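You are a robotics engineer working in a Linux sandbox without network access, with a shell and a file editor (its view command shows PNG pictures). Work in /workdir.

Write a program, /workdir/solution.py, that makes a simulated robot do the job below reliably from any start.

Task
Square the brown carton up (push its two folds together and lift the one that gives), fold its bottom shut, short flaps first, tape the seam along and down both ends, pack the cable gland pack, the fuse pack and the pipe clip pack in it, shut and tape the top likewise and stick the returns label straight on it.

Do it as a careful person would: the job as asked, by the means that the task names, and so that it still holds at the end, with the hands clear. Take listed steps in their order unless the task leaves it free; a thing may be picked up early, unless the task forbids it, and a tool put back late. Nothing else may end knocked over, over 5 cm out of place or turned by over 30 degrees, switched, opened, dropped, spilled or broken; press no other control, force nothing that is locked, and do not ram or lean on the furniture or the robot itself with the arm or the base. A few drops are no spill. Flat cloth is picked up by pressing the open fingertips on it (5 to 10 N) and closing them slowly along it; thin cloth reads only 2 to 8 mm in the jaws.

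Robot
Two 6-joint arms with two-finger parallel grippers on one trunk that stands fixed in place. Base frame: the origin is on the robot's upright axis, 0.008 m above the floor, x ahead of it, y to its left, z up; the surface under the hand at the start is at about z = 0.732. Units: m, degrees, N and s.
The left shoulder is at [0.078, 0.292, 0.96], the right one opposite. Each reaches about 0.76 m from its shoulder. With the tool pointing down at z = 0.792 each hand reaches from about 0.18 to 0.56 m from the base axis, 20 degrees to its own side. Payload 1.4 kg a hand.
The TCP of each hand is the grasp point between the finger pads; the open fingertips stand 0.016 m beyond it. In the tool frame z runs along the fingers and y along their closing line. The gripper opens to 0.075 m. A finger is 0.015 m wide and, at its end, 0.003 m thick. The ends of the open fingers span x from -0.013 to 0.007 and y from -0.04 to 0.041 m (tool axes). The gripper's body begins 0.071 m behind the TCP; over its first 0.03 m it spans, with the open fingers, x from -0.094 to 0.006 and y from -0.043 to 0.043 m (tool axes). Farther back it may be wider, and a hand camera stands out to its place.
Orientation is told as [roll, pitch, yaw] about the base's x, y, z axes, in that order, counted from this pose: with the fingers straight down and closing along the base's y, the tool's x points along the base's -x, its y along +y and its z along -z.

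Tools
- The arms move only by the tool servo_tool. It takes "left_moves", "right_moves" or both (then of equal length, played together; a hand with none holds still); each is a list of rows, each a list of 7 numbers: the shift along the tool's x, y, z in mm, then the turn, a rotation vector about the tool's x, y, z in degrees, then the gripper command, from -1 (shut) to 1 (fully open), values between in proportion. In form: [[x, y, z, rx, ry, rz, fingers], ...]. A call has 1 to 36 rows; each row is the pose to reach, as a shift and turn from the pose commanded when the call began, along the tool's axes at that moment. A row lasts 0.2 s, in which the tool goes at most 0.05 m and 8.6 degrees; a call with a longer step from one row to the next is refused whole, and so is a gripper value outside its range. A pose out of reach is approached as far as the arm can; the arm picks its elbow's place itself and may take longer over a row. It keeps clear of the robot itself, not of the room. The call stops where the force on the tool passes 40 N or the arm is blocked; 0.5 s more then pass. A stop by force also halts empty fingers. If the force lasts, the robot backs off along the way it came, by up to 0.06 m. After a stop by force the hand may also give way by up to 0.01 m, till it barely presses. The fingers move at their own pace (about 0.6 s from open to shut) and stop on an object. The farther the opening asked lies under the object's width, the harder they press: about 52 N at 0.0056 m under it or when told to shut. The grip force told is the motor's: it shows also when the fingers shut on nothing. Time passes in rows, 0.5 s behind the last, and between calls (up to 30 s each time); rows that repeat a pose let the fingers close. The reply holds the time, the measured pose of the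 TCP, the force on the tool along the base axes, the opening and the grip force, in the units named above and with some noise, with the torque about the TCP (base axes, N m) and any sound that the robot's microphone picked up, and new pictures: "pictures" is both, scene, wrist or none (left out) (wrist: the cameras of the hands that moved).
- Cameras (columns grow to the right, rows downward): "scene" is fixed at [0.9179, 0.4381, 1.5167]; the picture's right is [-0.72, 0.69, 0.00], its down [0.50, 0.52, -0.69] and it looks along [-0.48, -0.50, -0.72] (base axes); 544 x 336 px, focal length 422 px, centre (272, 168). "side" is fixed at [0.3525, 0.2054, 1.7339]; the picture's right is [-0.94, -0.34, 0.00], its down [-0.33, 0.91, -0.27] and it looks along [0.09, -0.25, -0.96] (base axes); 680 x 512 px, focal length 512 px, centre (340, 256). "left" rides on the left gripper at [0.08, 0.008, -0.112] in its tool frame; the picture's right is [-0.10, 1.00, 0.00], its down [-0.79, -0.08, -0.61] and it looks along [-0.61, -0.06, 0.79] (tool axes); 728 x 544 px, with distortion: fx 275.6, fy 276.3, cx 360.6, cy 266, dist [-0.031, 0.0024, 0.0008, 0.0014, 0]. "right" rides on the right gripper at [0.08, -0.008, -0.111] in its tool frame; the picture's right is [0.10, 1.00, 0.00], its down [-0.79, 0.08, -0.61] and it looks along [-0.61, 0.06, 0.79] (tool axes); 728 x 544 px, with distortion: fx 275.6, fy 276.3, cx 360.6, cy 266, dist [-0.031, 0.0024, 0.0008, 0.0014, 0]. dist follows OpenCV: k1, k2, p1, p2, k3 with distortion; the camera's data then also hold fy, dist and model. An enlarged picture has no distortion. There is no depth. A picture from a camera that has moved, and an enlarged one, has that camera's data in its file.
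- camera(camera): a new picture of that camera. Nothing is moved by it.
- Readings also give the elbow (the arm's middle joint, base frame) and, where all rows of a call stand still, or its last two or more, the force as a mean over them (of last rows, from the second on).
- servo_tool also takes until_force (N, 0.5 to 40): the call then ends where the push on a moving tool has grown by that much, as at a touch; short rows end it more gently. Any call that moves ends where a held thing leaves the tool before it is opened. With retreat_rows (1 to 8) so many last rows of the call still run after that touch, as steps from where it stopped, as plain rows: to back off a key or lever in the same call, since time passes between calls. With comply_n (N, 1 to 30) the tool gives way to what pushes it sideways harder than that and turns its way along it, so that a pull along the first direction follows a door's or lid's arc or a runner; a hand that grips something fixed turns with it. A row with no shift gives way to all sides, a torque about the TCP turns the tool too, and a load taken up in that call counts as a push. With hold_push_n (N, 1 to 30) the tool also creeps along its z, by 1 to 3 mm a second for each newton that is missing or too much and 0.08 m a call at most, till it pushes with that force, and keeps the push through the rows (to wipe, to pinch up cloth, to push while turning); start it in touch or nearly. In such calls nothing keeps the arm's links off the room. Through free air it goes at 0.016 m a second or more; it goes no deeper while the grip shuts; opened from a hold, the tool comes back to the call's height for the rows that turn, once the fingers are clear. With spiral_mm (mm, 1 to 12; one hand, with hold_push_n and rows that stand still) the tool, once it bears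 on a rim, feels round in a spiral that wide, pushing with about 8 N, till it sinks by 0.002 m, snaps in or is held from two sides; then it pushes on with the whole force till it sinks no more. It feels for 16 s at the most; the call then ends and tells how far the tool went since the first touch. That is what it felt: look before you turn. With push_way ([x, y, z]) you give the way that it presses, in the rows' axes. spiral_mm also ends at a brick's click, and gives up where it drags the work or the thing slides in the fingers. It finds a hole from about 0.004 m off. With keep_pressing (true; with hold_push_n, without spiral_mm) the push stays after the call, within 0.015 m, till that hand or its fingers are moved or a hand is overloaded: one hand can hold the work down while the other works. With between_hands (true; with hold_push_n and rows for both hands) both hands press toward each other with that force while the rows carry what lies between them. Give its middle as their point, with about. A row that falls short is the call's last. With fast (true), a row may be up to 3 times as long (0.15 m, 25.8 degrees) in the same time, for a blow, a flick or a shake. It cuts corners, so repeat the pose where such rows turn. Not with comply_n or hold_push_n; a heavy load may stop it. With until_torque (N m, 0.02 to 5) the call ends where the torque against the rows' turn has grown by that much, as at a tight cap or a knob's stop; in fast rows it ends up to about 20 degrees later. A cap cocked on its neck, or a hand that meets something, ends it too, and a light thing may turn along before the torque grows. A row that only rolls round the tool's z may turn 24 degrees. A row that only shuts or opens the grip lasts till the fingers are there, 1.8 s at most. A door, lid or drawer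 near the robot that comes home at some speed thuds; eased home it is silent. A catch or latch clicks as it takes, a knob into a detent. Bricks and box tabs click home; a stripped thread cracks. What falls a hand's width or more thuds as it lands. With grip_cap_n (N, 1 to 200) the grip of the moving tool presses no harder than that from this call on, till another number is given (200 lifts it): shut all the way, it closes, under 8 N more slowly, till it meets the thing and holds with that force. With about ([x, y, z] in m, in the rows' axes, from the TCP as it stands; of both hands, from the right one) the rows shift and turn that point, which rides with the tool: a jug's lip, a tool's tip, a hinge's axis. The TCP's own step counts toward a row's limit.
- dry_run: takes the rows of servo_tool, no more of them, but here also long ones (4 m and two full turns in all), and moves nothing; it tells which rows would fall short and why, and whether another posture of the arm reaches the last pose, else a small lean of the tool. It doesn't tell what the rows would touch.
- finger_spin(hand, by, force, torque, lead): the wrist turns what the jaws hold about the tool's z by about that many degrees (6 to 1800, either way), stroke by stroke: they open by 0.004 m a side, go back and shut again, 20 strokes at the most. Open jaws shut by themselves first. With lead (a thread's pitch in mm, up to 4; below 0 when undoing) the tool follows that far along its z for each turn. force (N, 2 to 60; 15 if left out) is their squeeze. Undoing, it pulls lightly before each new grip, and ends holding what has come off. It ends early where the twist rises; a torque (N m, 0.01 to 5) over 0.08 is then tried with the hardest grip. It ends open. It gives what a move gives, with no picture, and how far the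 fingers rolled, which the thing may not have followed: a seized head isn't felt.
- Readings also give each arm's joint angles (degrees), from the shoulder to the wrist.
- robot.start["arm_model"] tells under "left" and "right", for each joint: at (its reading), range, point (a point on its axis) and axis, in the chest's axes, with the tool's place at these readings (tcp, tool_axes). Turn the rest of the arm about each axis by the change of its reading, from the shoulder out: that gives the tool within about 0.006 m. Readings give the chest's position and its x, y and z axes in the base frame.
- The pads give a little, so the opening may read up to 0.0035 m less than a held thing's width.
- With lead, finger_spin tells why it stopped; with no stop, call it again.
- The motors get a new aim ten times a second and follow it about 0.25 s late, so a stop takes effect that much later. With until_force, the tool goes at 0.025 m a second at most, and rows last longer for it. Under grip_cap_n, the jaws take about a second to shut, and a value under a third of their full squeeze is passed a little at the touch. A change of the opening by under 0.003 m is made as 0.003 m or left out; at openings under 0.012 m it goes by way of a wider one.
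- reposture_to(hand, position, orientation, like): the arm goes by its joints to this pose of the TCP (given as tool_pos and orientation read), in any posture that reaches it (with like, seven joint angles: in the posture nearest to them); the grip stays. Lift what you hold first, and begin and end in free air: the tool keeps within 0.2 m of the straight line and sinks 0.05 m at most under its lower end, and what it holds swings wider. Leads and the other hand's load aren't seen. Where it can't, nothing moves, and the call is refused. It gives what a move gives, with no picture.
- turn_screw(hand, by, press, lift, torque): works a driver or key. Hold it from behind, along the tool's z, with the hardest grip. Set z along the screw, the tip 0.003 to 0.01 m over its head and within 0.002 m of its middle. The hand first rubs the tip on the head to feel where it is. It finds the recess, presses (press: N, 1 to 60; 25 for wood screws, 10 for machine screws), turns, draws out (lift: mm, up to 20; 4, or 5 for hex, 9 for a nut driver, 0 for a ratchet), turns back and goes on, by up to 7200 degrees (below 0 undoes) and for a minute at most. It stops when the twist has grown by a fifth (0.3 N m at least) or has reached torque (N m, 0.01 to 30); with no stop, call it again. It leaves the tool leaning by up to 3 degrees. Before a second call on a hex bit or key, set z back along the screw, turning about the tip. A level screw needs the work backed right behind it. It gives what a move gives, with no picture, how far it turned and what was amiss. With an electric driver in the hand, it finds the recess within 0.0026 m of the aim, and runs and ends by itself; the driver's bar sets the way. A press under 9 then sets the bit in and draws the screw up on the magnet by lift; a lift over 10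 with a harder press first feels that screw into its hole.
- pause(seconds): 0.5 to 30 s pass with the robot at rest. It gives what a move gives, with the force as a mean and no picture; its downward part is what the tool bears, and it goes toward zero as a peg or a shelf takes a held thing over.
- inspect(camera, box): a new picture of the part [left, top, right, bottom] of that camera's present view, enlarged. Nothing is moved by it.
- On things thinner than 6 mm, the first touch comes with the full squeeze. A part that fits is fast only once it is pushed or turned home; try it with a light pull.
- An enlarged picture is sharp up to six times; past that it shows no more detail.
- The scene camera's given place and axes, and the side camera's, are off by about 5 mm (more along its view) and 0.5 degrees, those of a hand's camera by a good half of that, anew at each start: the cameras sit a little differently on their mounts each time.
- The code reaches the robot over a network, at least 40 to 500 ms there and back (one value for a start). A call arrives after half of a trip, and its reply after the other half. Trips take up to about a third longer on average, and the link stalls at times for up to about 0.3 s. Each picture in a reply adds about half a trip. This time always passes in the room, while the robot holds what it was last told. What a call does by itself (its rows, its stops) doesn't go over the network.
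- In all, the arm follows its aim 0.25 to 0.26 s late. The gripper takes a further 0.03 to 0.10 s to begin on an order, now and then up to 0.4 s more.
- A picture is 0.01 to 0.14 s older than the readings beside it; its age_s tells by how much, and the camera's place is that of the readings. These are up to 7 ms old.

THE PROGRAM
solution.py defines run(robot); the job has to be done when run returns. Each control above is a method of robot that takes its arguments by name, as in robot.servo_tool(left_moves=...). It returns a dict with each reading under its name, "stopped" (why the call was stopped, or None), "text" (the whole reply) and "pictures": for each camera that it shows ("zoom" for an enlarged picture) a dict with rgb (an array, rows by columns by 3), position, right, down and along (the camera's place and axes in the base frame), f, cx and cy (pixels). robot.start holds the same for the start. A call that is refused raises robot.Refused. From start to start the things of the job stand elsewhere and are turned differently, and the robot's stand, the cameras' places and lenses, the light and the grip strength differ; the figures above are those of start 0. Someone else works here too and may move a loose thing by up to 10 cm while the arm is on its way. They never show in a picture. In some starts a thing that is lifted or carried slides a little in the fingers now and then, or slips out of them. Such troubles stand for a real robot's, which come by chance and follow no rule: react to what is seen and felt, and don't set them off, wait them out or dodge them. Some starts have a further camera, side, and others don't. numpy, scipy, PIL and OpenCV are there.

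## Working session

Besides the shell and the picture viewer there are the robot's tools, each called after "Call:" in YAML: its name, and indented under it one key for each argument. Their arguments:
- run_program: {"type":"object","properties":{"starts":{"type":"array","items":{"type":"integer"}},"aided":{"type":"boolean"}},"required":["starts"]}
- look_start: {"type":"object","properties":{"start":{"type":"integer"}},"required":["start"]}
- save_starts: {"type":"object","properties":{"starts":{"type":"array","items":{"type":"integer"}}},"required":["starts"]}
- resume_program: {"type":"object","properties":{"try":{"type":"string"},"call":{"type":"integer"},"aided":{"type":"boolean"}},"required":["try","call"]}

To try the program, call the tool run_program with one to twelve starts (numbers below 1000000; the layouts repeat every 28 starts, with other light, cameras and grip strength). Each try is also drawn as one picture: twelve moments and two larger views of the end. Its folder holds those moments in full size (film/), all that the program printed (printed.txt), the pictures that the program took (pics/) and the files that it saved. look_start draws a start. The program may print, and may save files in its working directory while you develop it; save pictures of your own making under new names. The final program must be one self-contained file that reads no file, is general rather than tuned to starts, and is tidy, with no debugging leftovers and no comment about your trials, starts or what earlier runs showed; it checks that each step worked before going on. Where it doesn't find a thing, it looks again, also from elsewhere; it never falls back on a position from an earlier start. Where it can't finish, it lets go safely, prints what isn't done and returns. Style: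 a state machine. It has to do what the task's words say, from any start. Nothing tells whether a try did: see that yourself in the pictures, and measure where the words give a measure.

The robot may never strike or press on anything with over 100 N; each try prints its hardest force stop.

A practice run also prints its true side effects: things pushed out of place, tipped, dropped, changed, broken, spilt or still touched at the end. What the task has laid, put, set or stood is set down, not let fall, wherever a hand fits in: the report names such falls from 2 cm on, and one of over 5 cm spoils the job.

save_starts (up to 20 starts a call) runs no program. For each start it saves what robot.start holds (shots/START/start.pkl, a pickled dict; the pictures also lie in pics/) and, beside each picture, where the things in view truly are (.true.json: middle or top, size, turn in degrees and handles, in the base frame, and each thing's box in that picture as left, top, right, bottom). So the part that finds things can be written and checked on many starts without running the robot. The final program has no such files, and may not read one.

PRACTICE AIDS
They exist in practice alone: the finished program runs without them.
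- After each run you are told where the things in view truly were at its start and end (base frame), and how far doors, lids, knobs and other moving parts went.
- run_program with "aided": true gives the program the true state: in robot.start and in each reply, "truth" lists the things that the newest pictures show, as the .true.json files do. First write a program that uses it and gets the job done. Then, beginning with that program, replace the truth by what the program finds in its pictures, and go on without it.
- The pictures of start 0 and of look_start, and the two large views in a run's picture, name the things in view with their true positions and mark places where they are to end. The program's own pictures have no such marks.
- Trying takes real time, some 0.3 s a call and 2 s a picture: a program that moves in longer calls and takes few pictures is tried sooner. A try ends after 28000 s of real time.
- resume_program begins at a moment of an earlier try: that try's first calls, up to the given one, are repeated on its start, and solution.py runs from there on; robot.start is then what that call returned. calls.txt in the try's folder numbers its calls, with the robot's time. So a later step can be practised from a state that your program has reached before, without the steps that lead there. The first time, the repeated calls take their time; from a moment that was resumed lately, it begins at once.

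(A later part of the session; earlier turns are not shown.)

```bash
cd /workdir && ./sm 188; grep "^!" runs/188_start503/log.txt | cut -c1-250 | tail -30; wc -l core.py plan.py see.py room.py step?.py job?.py
```

```text
503: stow_pack@523 !STOP 540 row 3 (left hand): the held thing left the tool | take_pack@579 !SETBACK 602 the left arm cannot reach [take_pack, fetch, plan_packing, __init__] | take_pack@605 !SETBACK 631 the left arm cannot reach [take_pack, fetch, plan_packing, __init__] | take_pack@634 !SETBACK 661 the left arm cannot reach [take_pack, fetch, plan_packing, __init__] | END in take_pack@775 804 1064s (9 events)
!SOUND 436 ['snap']
!STOP 540 stopped in row 3 (left hand): the held thing left the tool; the commanded pose is now the measured one
!SETBACK 602 the left arm cannot reach ['take_pack:2595', 'fetch:1972', 'plan_packing:1765', '__init__:526']
!SETBACK 631 the left arm cannot reach ['take_pack:2595', 'fetch:1972', 'plan_packing:1765', '__init__:526']
!SETBACK 661 the left arm cannot reach ['take_pack:2595', 'fetch:1972', 'plan_packing:1765', '__init__:526']
!SETBACK 688 the left arm cannot reach ['take_pack:2595', 'fetch:1972', 'plan_packing:1765', '__init__:526']
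!SETBACK 714 the left arm cannot reach ['take_pack:2595', 'fetch:1972', 'plan_packing:1765', '__init__:526']
!SETBACK 743 the left arm cannot reach ['take_pack:2595', 'fetch:1972', 'plan_packing:1765', '__init__:526']
!SETBACK 772 the left arm cannot reach ['take_pack:2595', 'fetch:1972', 'plan_packing:1765', '__init__:526']
!SETBACK 801 the left arm cannot reach ['take_pack:2595', 'fetch:1972', 'plan_packing:1765', '__init__:526']
   494 core.py
   150 plan.py
   265 see.py
   358 room.py
   253 step1.py
   106 step2.py
    97 step3.py
    46 step4.py
    32 step5.py
   318 job0.py
   210 job1.py
    93 job2.py
   138 job3.py
    81 job4.py
    76 job5.py
   117 job9.py
  2834 total
```

```bash
cd /workdir && cat step4.py
```

```text
# ---------------------------------------------------------------- turning the carton over and packing it

PIVOT, FLOOR = (0, 0.04, 0.007), -0.045
Berth = namedtuple('Berth', 'across lean height')
BERTHS = {'cable gland pack': Berth(0.039, 20, 0), 'pipe clip pack': Berth(-0.034, -10, 0), 'fuse pack': Berth(0.004, 0, 0.039)}


def on_its_side(room, work):
    """Where the carton lies when it is half turned over: as far in from the table's edge as room and reach allow."""
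    spots = work @ [pose((0, y, 0.079), rot(Z, -12) @ rot(X, 90)) for y in np.arange(0.03, 0.085, 0.01)]
    free = spacing(spots, cuboid((0.228, 0.158, 0.108)), [room.leaflet.block(), room.label.block()])
    cost = np.exp((0.21 - room.inset(spots[:, :3, 3])) / 0.04) + np.exp((0.08 - free) / 0.015) + np.exp((spots[:, 0, 3] - 0.54) / 0.01)
    return spots[cost.argmin()]


def packing_holds(pack):
    return pack_holds(pack, (-50, -40, -30), pack.size[0] / 2 - 0.022)


def way_in(B, pack, held):
    """Poses of the tool from above the open carton down to a pack's berth. The hand only just fits in: it goes
    down midway between the end walls, and leans to lay the pack to one side."""
    across, lean, height = BERTHS[pack.name]
    facing, tilt = rot(Z, heading(-held[:, 0])), np.degrees(np.arccos(-held[2, 2]))
    corners = cuboid(pack.size, pack.middle)
    outline = np.vstack([corners, app(held, [(-0.096, 0, -0.05), (0.099, 0, -0.134)])])

    def tool(least_tilt, up):
        R = rot(X, lean) @ rot(Y, min(0, tilt - least_tilt)) @ facing
        along = outline @ R[0]
        return pose((0.002 - (along.max() + along.min()) / 2, across - min(up, 0.045) * sin(lean),
                     FLOOR + height + up - (corners @ R[2]).min()), R) @ held

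    return B @ [tool(60, 0.19 - height), tool(53, 0.11 - height), tool(42, 0.045), tool(40, 0)]


def plan_packing(arm, room, pack, carton):
    holds, around = packing_holds(pack), room.around(*room.packs)
    ways = [way_in(carton.B, pack, held) for held in holds.held]
    cost = Options(arm, ways, [around] * 4, pack.size[1], holds.cost + 6 * (holds.held[:, 2, 2] + cos(45)) ** 2).rating
    cost = rate_holds(arm, pack.T @ holds.taken, room.around(pack) + carton.blocks(), OPEN, cost)
    if cost.min() > 6:
        raise Setback('the %s lies awkwardly' % pack.name)
    return holds.taken[cost.argmin()], holds.held[cost.argmin()], None
```

```bash
cd /workdir && cat job4.py job9.py
```

```text
class Packing(Taping):
    """Turning the carton over and filling it."""

    def turn_over(self):
        """From here on the carton's frame points to its top."""
        self.carton = Carton(self.carton.B @ pose(R=rot(X, 180)), 180 - self.carton.corner, OPENED, SHUT)
        return self.turn

    def turn(self):
        """Lifted off its middle, the carton swings round by a quarter turn. If it has slipped, it may have rolled onto any side."""
        there = on_its_side(self.room, self.work)
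        if self.carton.others:
            below = place(spot_of(there), self.room.z)
            self.carton.B, self.carton.others = there, [B for y in (-0.06, 0.09) for B in self.carton.postures(below @ pose(y * Y))]
            self.look_at(self.left, app(there, -0.11 * X), (0.36, 0.43))
            self.locate()
        distance, angle = apart(self.carton.B, there)
        if self.carton.B[2, 2] > 0.5 or distance < 0.035 and angle < 12:
            return self.stand
        self.lift_by_walls(PIVOT, 0.187 if angle > 60 else 0.135, there)
        return self.turn

    def take_pack(self):
        arm, room = self.left, self.room
        pack = next((pack for pack in room.packs if 'pack the ' + pack.name not in self.done), None)
        if pack is None:
            return self.fold_short_flaps
        self.centre()
        try:
            plan_packing(arm, room, pack, self.carton)
        except Setback:
            self.put_aside(pack, app(self.carton.B, rim(0.3, 0.24, FLOOR)))
        self.fetch(arm, pack, lambda: plan_packing(arm, room, pack, self.carton))
        return self.stow_pack

    def stow_pack(self):
        body, arm, B = self.body, self.left, self.carton.B
        pack = next(pack for pack in self.room.packs if pack.held is not None)
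        self.stand_by(self.right, [Balls(arm.balls(ik(arm.sign, way_in(B, pack, pack.held))[0]).reshape(-1, 4))])
        body.travel(arm, way_in(B, pack, pack.held)[0], self.obstacles())
        self.check_hold(arm, pack)
        if self.moved():
            return self.stow_pack
        poses = list(way_in(B, pack, pack.held))
        for k, T in enumerate(poses[:-1]):
            body.go(arm, T, speed=0.06)
            if np.linalg.norm(arm.error()) > 0.018:
                body.go(arm, poses[k::-1], speed=0.06)
                raise Setback('the hand does not go into the carton')
            body.settle(arm, tries=2)
        for aside in np.outer([0, 0.005, 0.009], np.sign(BERTHS[pack.name].across) * B[:3, 1]):
            above, down = (shifted(T, aside) for T in poses[-2:])
            body.go(arm, [above, down, Way(down, -1.5 * Z)], speed=0.04)
            if arm.error()[2] < 0.005:
                break
        if arm.error()[2] > 0.02:
            body.go(arm, poses[::-1], speed=0.06)
            raise Setback('the %s does not go down into the carton' % pack.name)
        arm.carry()
        pack.T, pack.held = arm.T @ inv(pack.held), None
        body.go(arm, arm.goal)
        body.grip(arm, pack.size[1] + 0.007)
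        body.go(arm, poses[-2::-1], speed=0.06)
        if not self.inside(pack):
            raise pack.trouble('is not in the carton')
        return self.take_pack

    def inside(self, pack):
        """Looks into the carton from above, and counts a pack as packed if its colour shows there.
        A little of that will do if something covers the card where the pack was laid."""
        self.rest(self.left, self.obstacles(), -20)
        self.look_at(self.right, app(self.carton.B, 0.03 * X), (0.33, 0.38), 0.97)
        view = self.eyes.view('right')
        area = view.read(pack.colour, app(self.carton.B, grid((-0.1, -0.07), (0.1, 0.07), 0.005, 0)))[0].sum() * 0.005 ** 2
        card, seen = view.read('brown', app(pack.T, grid(-pack.size / 4, pack.size / 4, 0.005, pack.size[2])))
        covered = not pack.fallen and card.sum() < 0.5 * seen.sum()
        if area > (0.01 if covered else 0.12) * pack.size[0] * pack.size[1]:
            self.done.add('pack the ' + pack.name)
        return 'pack the ' + pack.name in self.done


# The states in their order. A setback sends the job back to the first one of its line.
STAGES = [('survey', 'measure'), ('arrange', 'square'), ('stand',), ('turn_gun',), ('fold_short_flaps',), ('fold_long_flaps',),
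          ('take_gun', 'cover', 'start_tape', 'finish_tape'), ('park_gun',), ('turn_over',), ('turn',), ('take_pack', 'stow_pack'),
          ('return_gun',), ('take_label', 'lay_label', 'press_label', 'check_label')]
TASKS = ['square the carton', 'fold the bottom', 'tape the bottom', 'pack the cable gland pack', 'pack the fuse pack',
         'pack the pipe clip pack', 'fold the top', 'tape the top', 'put the tape gun back', 'stick the label on straight']
MOST_ENTRIES, MOST_SETBACKS = 24, 8


class Job(Labelling):
    """The state machine. Each state is a method that returns the next one."""

    def run(self, state):
        entries, setbacks = Counter(), self.setbacks
        while state:
            name = state.__name__
            entries[name] += 1
            first = next(stage[0] for stage in STAGES if name in stage)
            if name == first:
                self.body.clear(*self.body.arms)
            try:
                if entries[name] > MOST_ENTRIES:
                    raise Setback('this step is not getting anywhere')
                state = self.enter(state)
            except Exception as setback:
                print('%s: %s' % (name, setback))
                setbacks[name] += 1
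                self.cramped = isinstance(setback, Cramped)
                go_on = self.recover() and setbacks[name] < MOST_SETBACKS
                state = go_on and getattr(self, first)
        left = [task for task in TASKS if task not in self.done]
        print('Not done: %s.' % ', '.join(left) if left else 'The job is done.')

    def enter(self, state):
        return state()

    def recover(self):
        """Returns whether the hands could be brought clear."""
        for _ in range(3):
            try:
                self.come_away()
                return True
            except Exception as setback:
                print('recover: %s' % setback)
        return False

    def come_away(self):
        """Both hands stop pressing, put back what they hold and go to rest. What they have lost is looked for."""
        body, room = self.body, self.room
        if self.work is None:
            return
        if self.carton:
            self.carton.sprung = True
        body.move(*(arm.goal for arm in body.arms))
        held = {getattr(self, thing.holder): thing for thing in [room.gun] + room.packs if thing.held is not None}
        for arm in [arm for arm in held if arm.gap < 0.01]:
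            self.feel(arm, held.pop(arm))
        self.retrace()
        for arm, thing in held.items():
            self.put(arm, thing, thing.T)
        for thing in [room.gun] + room.packs:
            if thing.fallen and not (thing in room.packs and self.carton and self.inside(thing)):
                self.set_right(thing)
            thing.fallen = False

    def set_right(self, thing):
        """Finds a thing that has fallen and brings it to lie as it did. The gun may also have rolled out of reach."""
        for _ in range(9):
            self.seek(thing, self.obstacles())
            up = thing.T[2, 2].round()
            if not up:
                self.lay_flat(thing)
            elif thing is self.room.gun and not in_reach(self.right, thing, moving_holds(up), self.room.around(thing), 4 + up):
                self.draw([self.right], thing, [HUB.mean(0) * [1, 1, up > 0]], 10)
            elif up < 0:
                self.put(self.right, thing, self.fetch(self.right, thing, lambda: plan_roll(self.right, self.room, self.work)))
            else:
                return
        raise Setback('the %s cannot be set right' % thing.name)

    def lay_flat(self, thing):
        """Pushes over a thing that stands on edge. A gun that has no room to fall is taken as it stands, if the hand gets at it."""
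        around, way = self.obstacles(thing), None
        if thing is self.room.gun and spacing(thing.T, ROLL - 0.09 * Z, around[1:]) < 0:
            with suppress(Setback):
                way = plan_park(self.right, self.room, self.work)
        if way:
            self.turn_gun()
        else:
            plan, arm = plan_topple(self.body.arms, self.room, thing, around)
            self.prod(arm, plan)

    def retrace(self):
        """The hands go back the way they came since they were last in free air, and grasp nothing. From there the empty ones go to rest."""
        body, busy = self.body, list(self.body.arms)
        trail, body.trail = body.trail, []
        try:
            while busy and trail:
                for arm in [arm for arm in busy if trail[-1].get(arm, 0) is None or arm.clearance(arm.q, self.obstacles()) > 0.015]:
                    if arm.order:
                        arm.carry()
                    if not arm.weight:
                        self.rest(arm, self.obstacles())
                    busy.remove(arm)
                ways = {arm.name: Way(way.T, gap=max(way.gap, arm.order)) for arm, way in trail.pop().items() if arm in busy}
                if ways:
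                    body.move(**ways, speed=0.08)
        finally:
            body.trail = trail
            body.clear(*(arm for arm in body.arms if arm not in busy))


def run(robot):
    job = Job(robot)
    job.run(job.survey)
```

```bash
cd /workdir && cat plan.py; W=170 S='s/ # .*//' ./lg 188_503 520 610 " settle " | head -90
```

```text
# ---------------------------------------------------------------- choosing how to hold the tool

ATTITUDES = np.array([rot(Z, az) @ rot(Y, -lean) @ rot(Z, spin - az) @ DOWN for lean in range(0, 91, 10)
                      for az in np.linspace(0, 360, max(1, round(36 * sin(lean))), endpoint=False)
                      for spin in range(0, 360, 15)])


def at(points, R, contact=TIP):
    """Tool poses, one for each attitude and point, that bring the contact to the points."""
    points = np.reshape(points, (-1, 3))
    T = np.zeros(R.shape[:-2] + (len(points), 4, 4))
    T[..., :3, :3] = R[..., None, :, :]
    T[..., :3, 3] = points - (R @ contact)[..., None, :]
    T[..., 3, 3] = 1
    return T


class Options:
    """Sequences of poses by which an arm could do a step, rated by how well they keep from the arm's
    limits and from the obstacles, which are given for each pose. The fingers' ends may touch things."""

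    def __init__(self, arm, poses, obstacles, gaps=0.0, cost=0.0, most=400, touch=True):
        poses = np.asarray(poses)
        free = arm.leeway(poses).min(1)
        cost = cost + 3 * np.exp(-free.clip(0) / 7)
        order = np.array([k for k in np.argsort(cost) if free[k] > 3], int)
        if len(order) > most:
            order = order[(np.linspace(0, 1, most) ** 2 * (len(order) - most)).astype(int) + np.arange(most)]
        if not len(order):
            raise Cramped('the %s arm cannot reach' % arm.name)
        q = ik(arm.sign, poses[order])[0]
        balls = np.stack([arm.balls(q[:, k], g) for k, g in enumerate(np.broadcast_to(gaps, q.shape[1]))], 1)
        rest = np.delete(balls, [0, 1, 10, 11], -2) if touch else balls
        wanted = np.linalg.norm(rest[0, 0, :, :3] - app(poses[order[0], 0], TIP), axis=-1)
        wanted = np.clip(0.3 * wanted, 0.005 if touch else 0.02, 0.03)
        room = np.min([(o.distance(rest[:, k, :, :3]) - rest[:, k, :, 3]) / wanted
                       for k, some in enumerate(obstacles) for o in some + TRUNK], (0, 2))
        fits = room > -0.1
        if not fits.any():
            raise Cramped('the %s arm has no room' % arm.name)
        self.poses, self.balls = poses[order][fits], balls[fits]
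        self.cost = (cost[order] + 3 * np.exp(-3 * room))[fits]
        self.rating = np.full(len(poses), np.inf)
        self.rating[order[fits]] = self.cost

    def beside(self, balls):
        """The costs with the other arm's balls, given for each pose, in the way."""
        room = np.min([(Balls(theirs).distance(mine[..., :3]) - mine[..., 3]).min(1)
                       for mine, theirs in zip(np.swapaxes(self.balls, 0, 1), cycle(balls))], 0)
        return self.cost + 4 * np.exp(-room / 0.015), room

    def best(self, balls=None):
        cost, room = (self.cost, np.ones(len(self.cost))) if balls is None else self.beside(balls)
        k = cost.argmin()
        if room[k] < 0.004:
            raise Cramped('the arms would be in each other\'s way')
        return Plan(self.poses[k], self.balls[k], cost[k])


Plan = namedtuple('Plan', 'poses balls cost')


def together(a, b):
    """The best plans for two arms that go through their poses side by side."""
    found = []
    for i in {0, a.beside(b.balls[b.cost.argmin()])[0].argmin()}:
        for _ in range(2):
            j = b.beside(a.balls[i])[0].argmin()
            cost = a.beside(b.balls[j])[0]
            i = cost.argmin()
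        found.append((cost[i] + b.cost[j], j))
    j = min(found)[1]
    return a.best(b.balls[j]), Plan(b.poses[j], b.balls[j], b.cost[j])


def leaning(toward, within):
    """The attitudes whose fingers point within an angle of a direction, and a cost for how far they are off it."""
    along = ATTITUDES[:, :, 2] @ unit(toward)
    return ATTITUDES[along > cos(within)], 1 - along[along > cos(within)]


def gripping(toward, within, firmly=False):
    """Those of them in which the fingertips grip a face in that direction. Their edge on the camera's side is slippery,
    and the bevels on their backs do not grip firmly."""
    R, off = leaning(toward, within)
    x, y, z = (toward @ R).T
    on_bevel = np.abs(heading((z, np.abs(y))) - 49) < 7
    grips = (x < 0.55 * z) & (x > -0.8 * z) & ~(on_bevel & firmly)
    return R[grips], off[grips]


# ---------------------------------------------------------------- the carton

LENGTH, WIDTH, FLAP, BOARD, SLOT = 0.22, 0.15, 0.075, 0.004, 0.006
FLAT, OPENED, SHUT = 2, (0, 0, 0, 0), (90, 90, 90, 90)      # angles: of the corners at first, and of the flaps


def cuboid(size, middle=(0, 0, 0)):
    return np.array([(x, y, z) for x in (-0.5, 0.5) for y in (-0.5, 0.5) for z in (-0.5, 0.5)]) * size + middle


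def flap_frame(B, side, angle=0.0, corner=90.0):
    """The frame of an upper flap: origin on its hinge, z toward its edge, x out of its outer face. B is the
    carton's frame, with x along the seam toward the right. Sides count from there: 0 and 2 are the short ones."""
    if side % 2:
        hinge = pose((0.075 * cos(corner), 0.075 * sin(corner), 0.0505), rot(Z, 90))
    else:
        hinge = pose((0.11, 0, 0.047), rot(Z, corner - 90))
    return B @ np.diag([-1, -1, 1, 1] if side > 1 else [1] * 4) @ hinge @ pose((BOARD / 2, 0, 0), rot(Y, -angle))


def carton_pieces(B, upper=OPENED, lower=OPENED, corner=90.0):
    """The corners of the walls and flaps."""
    pieces = []
    for side in range(4):
        span, height = (LENGTH, 0.101) if side % 2 else (WIDTH, 0.094)
        pieces.append(app(flap_frame(B, side, 0, corner), cuboid((BOARD, span, height), (0, 0, -height / 2))))
        flap = cuboid((BOARD, span - SLOT, FLAP), (0, 0, FLAP / 2))
        pieces.append(app(flap_frame(B, side, upper[side], corner), flap))
        pieces.append(app(flap_frame(B @ np.diag([1, 1, -1, 1]), side, lower[side], corner), flap))
    return pieces


def carton_blocks(B, angles=OPENED):
    """Walls and upper flaps of the standing carton. A flap whose angle is None is left out."""
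    blocks = []
    for side, angle in enumerate(angles):
        span = LENGTH if side % 2 else WIDTH
        blocks.append(Block(flap_frame(B, side), (BOARD, span, 0.175), (0, 0, -0.0875)))
        if angle is not None:
            blocks.append(Block(flap_frame(B, side, angle), (BOARD, span, FLAP), (0, 0, FLAP / 2)))
    return blocks


def rim(length, width, z=0.0):
    """Points all round a rectangle."""
    t = np.linspace(-0.5, 0.5, 9)
    return np.array([p for a in t for b in (-0.5, 0.5) for p in ((a * length, b * width, z), (b * length, a * width, z))])


def spacing(poses, points, obstacles):
    """How far the points of a thing keep from the obstacles at each of its poses."""
    placed = np.swapaxes(poses[..., :3, :3] @ points.T, -1, -2) + poses[..., None, :3, 3]
    return np.min([o.distance(placed).min(-1) for o in obstacles], 0)


def places(xs, ys, yaws, z):
    return np.array([pose((x, y, z), R) for R in [rot(Z, yaw) for yaw in yaws] for x in xs for y in ys])
  521 grip l 640,300,747 e 1,-0,-1 F 1,0,-1 g 53
  522 fetch l 610,284,760 e -5,0,-10 F -1,-0,2 g 53
~ 523 hold ('1,0,1', '0,0,0', '610,284,762') ('613,279,771', 2)
= 523 stow_pack 728s wall 87 fbf=90 lbf=90 @528,-86,796 y-42 t90
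  524 travel r 300,-258,1022 e -4,-1,-0 F -0,-0,0 g 0
  525 travel l 574,-105,972 e -3,1,-2 F 0,0,0 g 53
~ 526 hold ('-0,0,-1', '0,0,0', '575,-105,971') ('570,-108,978', 23)
~ 529 carton 0.9236276849642004 3 tape 0.00 529,-85,793 y-41.5 c93 0,0,0,0
  530 stow_pack l 575,-105,972 e -3,1,-3 F 0,0,0 g 53
  533 stow_pack l 579,-104,888 e 0,2,-0 F -1,1,1 g 53
  535 stow_pack l 579,-106,823 e 1,0,2 F -0,-0,0 g 53
  537 stow_pack l 584,-95,771 e -4,0,-6 F 2,-1,-3 g 53
  538 stow_pack l 607,-114,766 e -3,-2,-5 F 1,-0,-1 g 53
  539 grip l 608,-112,765 e -3,-0,-7 F 1,-0,-1 g 61
!STOP 540 stopped in row 3 (left hand): the held thing left the tool; the commanded pose is now the measured one
  541 stow_pack l 598,-123,965 e -1,1,-10 F -2,1,1 g 60
  543 travel l 292,383,1023 e -1,-1,1 F -0,-0,-1 g 0
  545 travel r 520,-123,973 e 1,-2,-1 F -0,1,0 g 0
= 546 take_pack 764s wall 87 bbf=90 fbf=90 rbf=90 @530,-86,796 y-42 t90
~ 549 carton 0.6846846846846847 3 tape 0.00 529,-86,793 y-41.6 c93 0,0,0,0
  550 travel l 565,144,795 e 2,0,2 F 0,-1,-0 g 75
  552 travel l 558,133,780 e -1,0,-0 F -0,-0,0 g 75
  553 fetch l 568,96,750 e 1,1,2 F 1,-1,-1 g 75
  555 grip l 566,95,748 e -1,-0,-0 F 0,-0,-1 g 49
  556 fetch l 557,121,765 e -4,1,-6 F -0,-0,1 g 49
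~ 557 hold ('-1,0,0', '0,0,0', '557,122,764') ('558,119,774', 1)
= 557 stow_pack 778s wall 87 bbf=90 fbf=90 lbf=90 @530,-86,796 y-42 t90
  558 travel r 301,-257,1022 e -2,-0,-0 F -0,-1,0 g 0
  559 travel l 555,-139,973 e 1,-0,4 F 1,-1,-1 g 49
~ 560 hold ('-0,0,-1', '0,0,0', '555,-140,973') ('550,-142,981', 15)
~ 563 carton 0.9051282051282051 3 tape 0.00 530,-87,793 y-41.7 c93 0,0,0,0
  564 stow_pack l 554,-141,973 e 0,-2,4 F 0,-0,-1 g 49
  566 stow_pack l 551,-141,884 e -3,-1,0 F 0,0,-0 g 49
  569 stow_pack l 556,-141,819 e 1,-1,3 F 1,-1,-1 g 49
  571 stow_pack l 560,-147,794 e 10,-2,22 F 2,-3,-7 g 49
  572 stow_pack l 550,-148,777 e 3,2,6 F 2,-3,-6 g 49
  573 stow_pack l 549,-150,776 e 6,3,5 F 1,-2,-4 g 49
  574 stow_pack l 569,-168,773 e 6,2,5 F 1,-2,-3 g 49
  575 grip l 568,-169,769 e 5,1,1 F 0,-1,-2 g 56
  576 stow_pack l 574,-153,960 e 1,3,-10 F -1,1,1 g 56
  577 travel l 290,385,1022 e -2,0,-0 F -0,0,-0 g 0
  578 travel r 523,-124,975 e 2,-1,1 F 0,1,-1 g 0
= 579 take_pack 830s wall 87 bbf=90 fbf=90 rbf=90 @527,-96,796 y-40 t90
~ 582 carton 0.6681222707423581 3 tape 0.00 527,-96,793 y-39.7 c93 0,0,0,0
  583 travel l 571,379,805 e 3,2,2 F 1,-0,-2 g 75
  585 travel l 569,374,786 e 1,0,1 F 0,-0,-2 g 75
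  586 fetch l 575,359,737 e -1,0,-1 F 0,-0,-2 g 75
  587 grip l 577,359,737 e 1,0,-1 F 0,-0,-1 g 53
  588 fetch l 573,359,755 e -4,0,-6 F -0,-0,3 g 53
~ 589 hold ('1,0,1', '0,0,0', '573,359,756') ('575,355,766', 1)
  590 travel l 598,243,773 e -2,3,-3 F 1,-0,-2 g 53
~ 591 hold ('-0,0,-0', '0,0,0', '598,243,772') ('600,240,785', 0)
  592 put l 601,242,764 e 1,2,1 F 1,-0,-3 g 53
  596 put l 602,238,752 e 2,-2,3 F 1,-0,-3 g 53
  597 release l 597,238,744 e -2,-2,-3 F 0,-0,-1 g 53
  598 grip l 598,238,745 e -2,-2,-2 F 0,-0,-1 g 75
  599 release l 580,248,800 e -2,-2,-3 F -1,0,2 g 75
~ 602 fuse pack True 3 share 0.80 ('598,242', -30) ('599,235,753', -30.0)
!SETBACK 602 the left arm cannot reach ['take_pack:2595', 'fetch:1972', 'plan_packing:1765', '__init__:526']
take_pack: the left arm cannot reach
  603 come_away l 580,248,800 e -2,-2,-3 F -1,0,2 g 75 | r 523,-124,975 e 2,-1,1 F 0,1,-1 g 0
  604 travel l 305,299,1023 e -2,-1,1 F -0,0,-1 g 31
  605 travel r 305,-300,1023 e -2,0,1 F -0,-1,-1 g 0
= 605 take_pack 863s wall 87 bbf=90 lbf=90 @527,-96,796 y-40 t90
~ 609 carton 0.7929736511919699 4 tape 0.27 527,-96,793 y-39.8 c93 0,0,0,0
  610 travel l 583,252,804 e 3,0,1 F 0,-0,-1 g 75
```

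```bash
cd /workdir && cat job0.py
```

```text
# ---------------------------------------------------------------- the job

LENS, AXIS, GAZE = np.array([0.08, 0, -0.112]), unit([-0.61, 0, 0.79]), unit([-0.36, 0, 0.93])
REST = np.array([0, -8, 98, 76, 90, 0.0])


class Looking:
    """Finding things, and the first two states of the job."""

    def __init__(self, robot):
        self.body = Body(robot)
        self.left, self.right = self.body.arms
        self.eyes = Eyes(self.body)
        self.room, self.done, self.setbacks = Room(), set(), Counter()
        self.torn = self.cramped = False
        self.carton = self.work = self.home = self.park = None

    def lookouts(self, arm, point, distances, obstacles, steep=0.55, most=400):
        """Poses from which an arm's camera looks down at a point."""
        R = ATTITUDES[(ATTITUDES @ GAZE)[:, 2] < -steep]
        poses = np.concatenate([at(point, R, LENS + d * GAZE) for d in distances])
        poses = poses[ik(arm.sign, poses[:, 0])[0][:, 1] > -20]
        far = np.abs(ik(arm.sign, poses[:, 0])[0] - arm.q).mean(1)
        other = self.body.other(arm)
        return Options(arm, poses, [obstacles + [Balls(other.balls(other.q))]], arm.gap, far / most * 10, most, touch=False)

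    def rest(self, arm, obstacles, swing=0):
        self.body.travel(arm, fk(arm.sign, REST + [swing, 0, 0, 0, 0, 0])[0], obstacles, 0)

    def withdraw(self, arm):
        """An arm stops pressing, draws back and goes to rest."""
        self.body.go(arm, [arm.goal, way_out(arm)], speed=0.06)
        self.rest(arm, self.obstacles())

    def survey(self):
        """Finds the flat carton and the leaflet roughly."""
        room, eyes = self.room, self.eyes
        air = [Block(pose((0.5, 0, room.z)), (2, 3, 0.24))]
        for swing in (10, -25):
            for arm in self.body.arms[::-1]:
                self.rest(arm, air, swing)
            views = {camera: eyes.view(camera) for camera in eyes.tones}
            for view in views.values():
                view.balance()
            found = [thing.candidates(list(views.values()), room.z, thing.region) for thing in (room.flat, room.leaflet)]
            if all(some and some[0][0] > 0.2 for some in found):
                room.flat.T, room.leaflet.T = (place(some[0][1], room.z) for some in found)
                eyes.tones = {camera: view.balance(app(room.flat.T, CARD_PATCH)) for camera, view in views.items()}
                return self.measure
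        raise Setback('the carton is not to be seen')

    def measure(self):
        """Calibrates arms and cameras on the flat carton and finds everything else in the same pictures."""
        room, body, eyes = self.room, self.body, self.eyes
        middle = room.flat.T[:3, 3]
        air = [Block(pose((0.5, 0, room.z)), (2, 3, 0.19)),
               Block(room.leaflet.T @ SLANT, (0.48, 0.14, 0.36), (0, 0.04, 0.17))]
        shots = [Shot(camera, pose(), eyes.view(camera)) for camera in eyes.fixed]
        for arm in body.arms:
            options = self.lookouts(arm, middle, (0.28, 0.34, 0.41), air, most=4000)
            poses = options.poses[options.cost < options.cost.min() + 0.9, 0]
            q, chosen = ik(arm.sign, poses)[0], [0]
            while len(chosen) < 9:
                chosen.append(cdist(q / q.std(0), q[chosen] / q.std(0)).min(1).argmax())
            while chosen:
                with suppress(Setback):
                    body.travel(arm, poses[chosen.pop(np.abs(q[chosen] - arm.q).max(1).argmin())], air, 0)
                    shots.append(Shot(arm.name, arm.told, eyes.view(arm.name)))
            for swing in (15, -20):
                self.rest(arm, air, swing)
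                shots.append(Shot(arm.name, arm.told, eyes.view(arm.name)))
        errors, mounts, x = calibrate(shots, room.flat.pieces, [*middle[:2], heading(room.flat.T[:, 0]), room.z])
        for arm in body.arms:
            arm.calibrate(*errors[arm.name])
        eyes.mounts = mounts
        views, room.z = [shot.view for shot in shots], x[3]

        def slots(T):
            points = np.array([[(x, y, 0.012) for x in np.linspace(-0.039, -0.031, 9)] for y in (-0.11, -0.08, 0.08, 0.11)])
            readings = [view.read('light', app(T, points)) for view in views]
            return np.mean(np.concatenate([np.ptp(light, axis=1)[seen.all(1)] for light, seen in readings]))

        room.flat.T = max((place(x + [0, 0, turn, 0], room.z) for turn in (0, 180)), key=slots)
        eyes.balance_close_ups(app(room.flat.T, CARD_PATCH))
        room.find_edge(views)
        room.leaflet.find(views, room.z, 0.2)
        for thing in [room.gun, room.label] + room.packs:
            if not thing.find(views, room.z, 0.4):
                self.seek(thing, air)
        return self.arrange

    def seek(self, thing, obstacles):
        """Looks from ever new places: where a thing was last, then all over its part of the table."""
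        arm, views = self.right if thing is self.room.gun else self.left, []
        points = [] if thing.T is None else [app(thing.T, thing.middle)] * 2
        points += [app(self.room.edge, (x, arm.sign * y, 0)) for x, y in ((0.22, 0.35), (0.15, 0.4), (0.35, 0.3), (0.25, 0.55), (0.2, 0.1))]
        for point in points:
            with suppress(Setback):
                options = self.lookouts(arm, point, (0.3, 0.38, 0.47), obstacles, 0.7)
                lenses = options.poses[:, 0, :3] @ [*LENS, 1]
                known = sum(3 * np.exp(-np.linalg.norm(lenses - view.T[:3, 3], axis=1) / 0.1) for view in views)
                self.body.travel(arm, options.poses[(options.cost + known).argmin(), 0], obstacles, 0)
                views += self.unscreened([self.eyes.view(arm.name)], point)
                if thing.find(views if thing.fallen else views[-3:], self.room.z):
                    return
        raise thing.trouble('is not to be seen')

    def glances(self, point, radius):
        """Views of a place from the fixed cameras and from the hands that face it and press on nothing."""
        views = self.eyes.close_ups(point, radius)
        for arm in self.body.arms:
            if unit(point - app(arm.T, LENS)) @ arm.T[:3, :3] @ AXIS > cos(55) and not arm.force.any():
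                views.append(self.eyes.view(arm.name))
        return views

    def unscreened(self, views, point):
        """Hides the carton in those views in which it stands before a point."""
        for view in views:
            if self.carton and apart(view.T, self.carton.B)[0] < apart(view.T, pose(point))[0]:
                view.hidden |= view.mask(self.carton.pieces())
        return views

    def sight(self, thing):
        """Looks where a thing is now. Returns whether it is where it was before."""
        was, middle = thing.T, app(thing.T, thing.middle)
        if not thing.find(self.unscreened(self.glances(middle, 0.13 + thing.size.max() / 2), middle), self.room.z):
            self.seek(thing, self.obstacles())
        distance, angle = apart(was, thing.T)
        return distance < 0.015 and angle < 10

    def aim_at(self, arm, thing):
        """Where a thing is for the hand that is about to take it, which its own camera tells best. None if it has been moved."""
        if thing.fallen:
            return thing.T
        share, T = thing.refine([self.eyes.view(arm.name)], thing.T[2, 3], spot_of(thing.T), 0.01)
        if share > 0.65 and np.less(apart(T, thing.T), [0.018, 10]).all():
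            return T
        return thing.T if self.sight(thing) else None

    def obstacles(self, *without):
        return self.room.around(*without) + (self.carton.blocks() if self.carton else [self.room.flat.block()])

    def glimpse(self, loose=()):
        """Looks at the carton from where the cameras are. Returns whether it was made out."""
        views, best = self.glances(self.carton.B[:3, 3], 0.27), 0
        for carton in [self.carton] + [self.carton.at(B) for B in self.carton.others]:
            share = carton.find(views, loose)
            score = share and share + carton.agreement(views)
            if score > best + 0.04:
                best, self.carton = score, carton
        if best:
            self.carton.others, self.carton.sprung = [], False
        return best > 0

    def locate(self, loose=()):
        """Finds where the opened carton is, how square, and how its loose flaps stand."""
        for arm in [None] + [arm for arm in self.body.arms if not arm.force.any() and not arm.weight]:
            if arm:
                self.look_at(arm, self.carton.B[:3, 3], (0.3, 0.36, 0.43))
            if self.glimpse(loose):
                return self.carton.B
        raise Setback('the carton is not as it should be')

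    def fetch(self, arm, thing, planner):
        """Lifts a thing as the planner says, and returns where that has it go. If it slides in the fingers it is taken anew,
        and once also if it cannot be seen there."""
        body, load, unseen = self.body, thing.load, 0
        for _ in range(7):
            taken, held, spot = planner()
            body.travel(arm, backed(thing.T @ taken), self.obstacles(), load.gap)
            seen = self.aim_at(arm, thing)
            if seen is None:
                continue
            T = seen @ taken
            body.travel(arm, backed(T, 0.05), self.obstacles(), load.gap)
            body.settle(arm)
            body.go(arm, T, speed=0.06)
            if np.linalg.norm(arm.error()) < 0.012:
                if not self.ease(arm):
                    body.settle(arm, tries=1)
                if abs(body.grip(arm, 0, load.force) - load.width) < 0.003 + 0.1 * load.width + 0.006 * thing.fallen:
                    thing.held = held
                    body.go(thing.burden(arm, held), shifted(T, 0.018 * Z), speed=0.08)
                    slid = self.feel(arm, thing)
                    unseen += slid is None
                    if unseen > 1 if slid is None else slid < load.slack:
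                        return spot
                    if thing.held is not None:
                        body.go(arm, shifted(arm.goal, (thing.T - arm.T @ inv(thing.held))[2, 3] * Z), speed=0.05)
            self.release(arm, thing)
            self.sight(thing)
        raise thing.trouble('cannot be taken')

    def put(self, arm, thing, spot):
        """Carries what an arm holds to a spot, sets it down and lets go of it."""
        body = self.body
        body.travel(arm, shifted(spot @ thing.held, 0.025 * Z), self.obstacles())
        self.check_hold(arm, thing)
        body.go(arm, shifted(spot @ thing.held, 0.012 * Z), speed=0.1)
        body.settle(arm)
        body.go(arm, shifted(spot @ thing.held, -0.001 * Z), speed=0.04)
        self.release(arm, thing)
        thing.T = spot
        self.sight(thing)

    def bring(self, ways):
        """Takes the arms to their waypoints through free air, the left one first."""
        obstacles = self.obstacles()
        if self.left in ways and self.left.clearance(ik(1, ways[self.left].T)[0], [Balls(self.right.balls(self.right.q))]) < 0.05:
            self.rest(self.right, obstacles, 10)
        for arm, way in ways.items():
            self.body.travel(arm, way.T, obstacles, way.gap)

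    def slide(self, arms, thing, path, points, around, force=6):
        """Fingertips press on top of a thing, at points of it, and lead it along a path, if it is still where that begins."""
        body = self.body
        plans = dict(zip(arms, plan_slide(arms, path, points, around)))
        above = {arm: Way(shifted(plan.poses[0], 0.03 * Z), gap=0) for arm, plan in plans.items()}
        self.bring(above)
        if self.aim_at(arms[0], thing) is None:
            return
        self.bring(above)
        body.move(**{arm.name: [plan.poses[0], Way(plan.poses[0], -force * Z)] for arm, plan in plans.items()}, speed=0.05)
        body.move(**{arm.name: [Way(T, force * (0.75 * unit(T[:3, 3] - S[:3, 3]) - Z)) for S, T in zip(plan.poses, plan.poses[1:])]
                     for arm, plan in plans.items()}, speed=0.06)
        ends = {arm.name: shifted(arm.goal, arm.error()) for arm in arms}
        body.move(**{name: [Way(T, -4 * Z), T, shifted(T, 0.04 * Z)] for name, T in ends.items()}, speed=0.1)
        thing.T = path[-1]

    def draw(self, arms, thing, points, force):
        path, arm = plan_draw(arms, self.room, thing, points, self.obstacles(thing))
        self.slide([arm], thing, path, [points], self.obstacles(thing), force)
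        self.rest(arm, self.obstacles())

    def put_aside(self, pack, claimed):
        """Moves a pack to within easy reach of the left hand and off the claimed points. One that lies too far for
        that hand is first handed over by the right one, or drawn nearer."""
        left, right = self.body.arms

        def plan(arm, claim=()):
            return plan_aside(arm, left, self.room, pack, self.work, list(claim), self.obstacles(pack))

        def can_carry(arm):
            with suppress(Setback):
                return in_reach(arm, pack, pack_holds(pack), self.obstacles(pack)) and plan(arm)

        for _ in range(4):
            if can_carry(left):
                break
            self.rest(left, self.obstacles())
            if can_carry(right):
                self.put(right, pack, self.fetch(right, pack, lambda: plan(right)))
                self.rest(right, self.obstacles())
            else:
                self.draw([left, right], pack, pack.size * [(0, 0, 1), (0.3, 0, 1), (-0.3, 0, 1)], 6)
                self.look_at(left, pack.T[:3, 3], (0.25, 0.33))
                self.sight(pack)
        self.put(left, pack, self.fetch(left, pack, lambda: plan(left, [Balls(np.insert(claimed, 3, 0.01, 1))])))

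    def feel(self, arm, thing):
        """Looks how a thing lies in the hand, if it is still there. Returns how far it has slid, or None if that does not show."""
        was, thing.held = thing.held, None
        arm.carry()
        if not arm.gap > 0.01 > arm.order:
            if app(arm.T, TIP)[2] > self.room.z + 0.05:
                thing.T, thing.fallen = place(spot_of(arm.T @ inv(was)), self.room.z), True
            return np.inf
        seen = thing.find_hold(self.eyes.view(arm.name), arm.T, was)
        thing.held = was if seen is None else seen
        thing.burden(arm, thing.held)
        return None if seen is None else apart(was, seen)[0]

    def prod(self, arm, plan, moved=bool):
        """A fingertip makes one stroke, unless its aim is found to have moved on the way there."""
        self.rest(self.body.other(arm), self.obstacles(), -20)
        self.body.travel(arm, plan.poses[0], self.obstacles(), 0)
        if not moved():
            self.body.settle(arm)
            self.body.go(arm, [*plan.poses[1:], plan.poses[0]], speed=0.04)
            self.rest(arm, self.obstacles())

    def ease(self, arm):
        """An arm that has come down on something sooner than expected stops leaning on it. Returns whether it had."""
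        leans = arm.push()[2] < -7 and arm.error()[2] > 0.0015
        if leans:
            self.body.go(arm, shifted(arm.goal, arm.error()[2] * Z), speed=0.06)
        return leans

    def release(self, arm, thing):
        arm.carry()
        thing.held = None
        self.body.go(arm, shifted(arm.goal, max(0, arm.error()[2] - 0.001) * Z))
        self.body.grip(arm, thing.load.gap, thing.load.force)
        self.body.clear(arm)
        back = backed(arm.goal)
        self.body.go(arm, [back, shifted(back, max(0, self.room.z + thing.size[2] + 0.02 - app(back, TIP)[2]) * Z)], speed=0.1)
        self.body.clear(arm)

    def moved(self):
        """Whether the carton is seen to have been moved since the last look."""
        was = self.carton.B
        return self.glimpse() and apart(was, self.carton.B)[0] > 0.007

    def look_at(self, arm, point, distances, steep=0.55):
        obstacles = self.obstacles()
        self.body.travel(arm, self.lookouts(arm, point, distances, obstacles, steep).best().poses[0], obstacles)

    def stand_by(self, arm, blocks):
        """An arm goes to rest as near to the work as it can without being in the way of these blocks."""
        swing = next((swing for swing in (10, 0, -10, -20, -30) if arm.clearance(REST + [swing, 0, 0, 0, 0, 0], blocks, 0) > 0.06), -40)
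        self.rest(arm, self.obstacles(), swing)

    def check_hold(self, arm, thing):
        self.feel(arm, thing)
        if thing.held is None:
            raise Setback('the %s has slipped from the hand' % thing.name)
```

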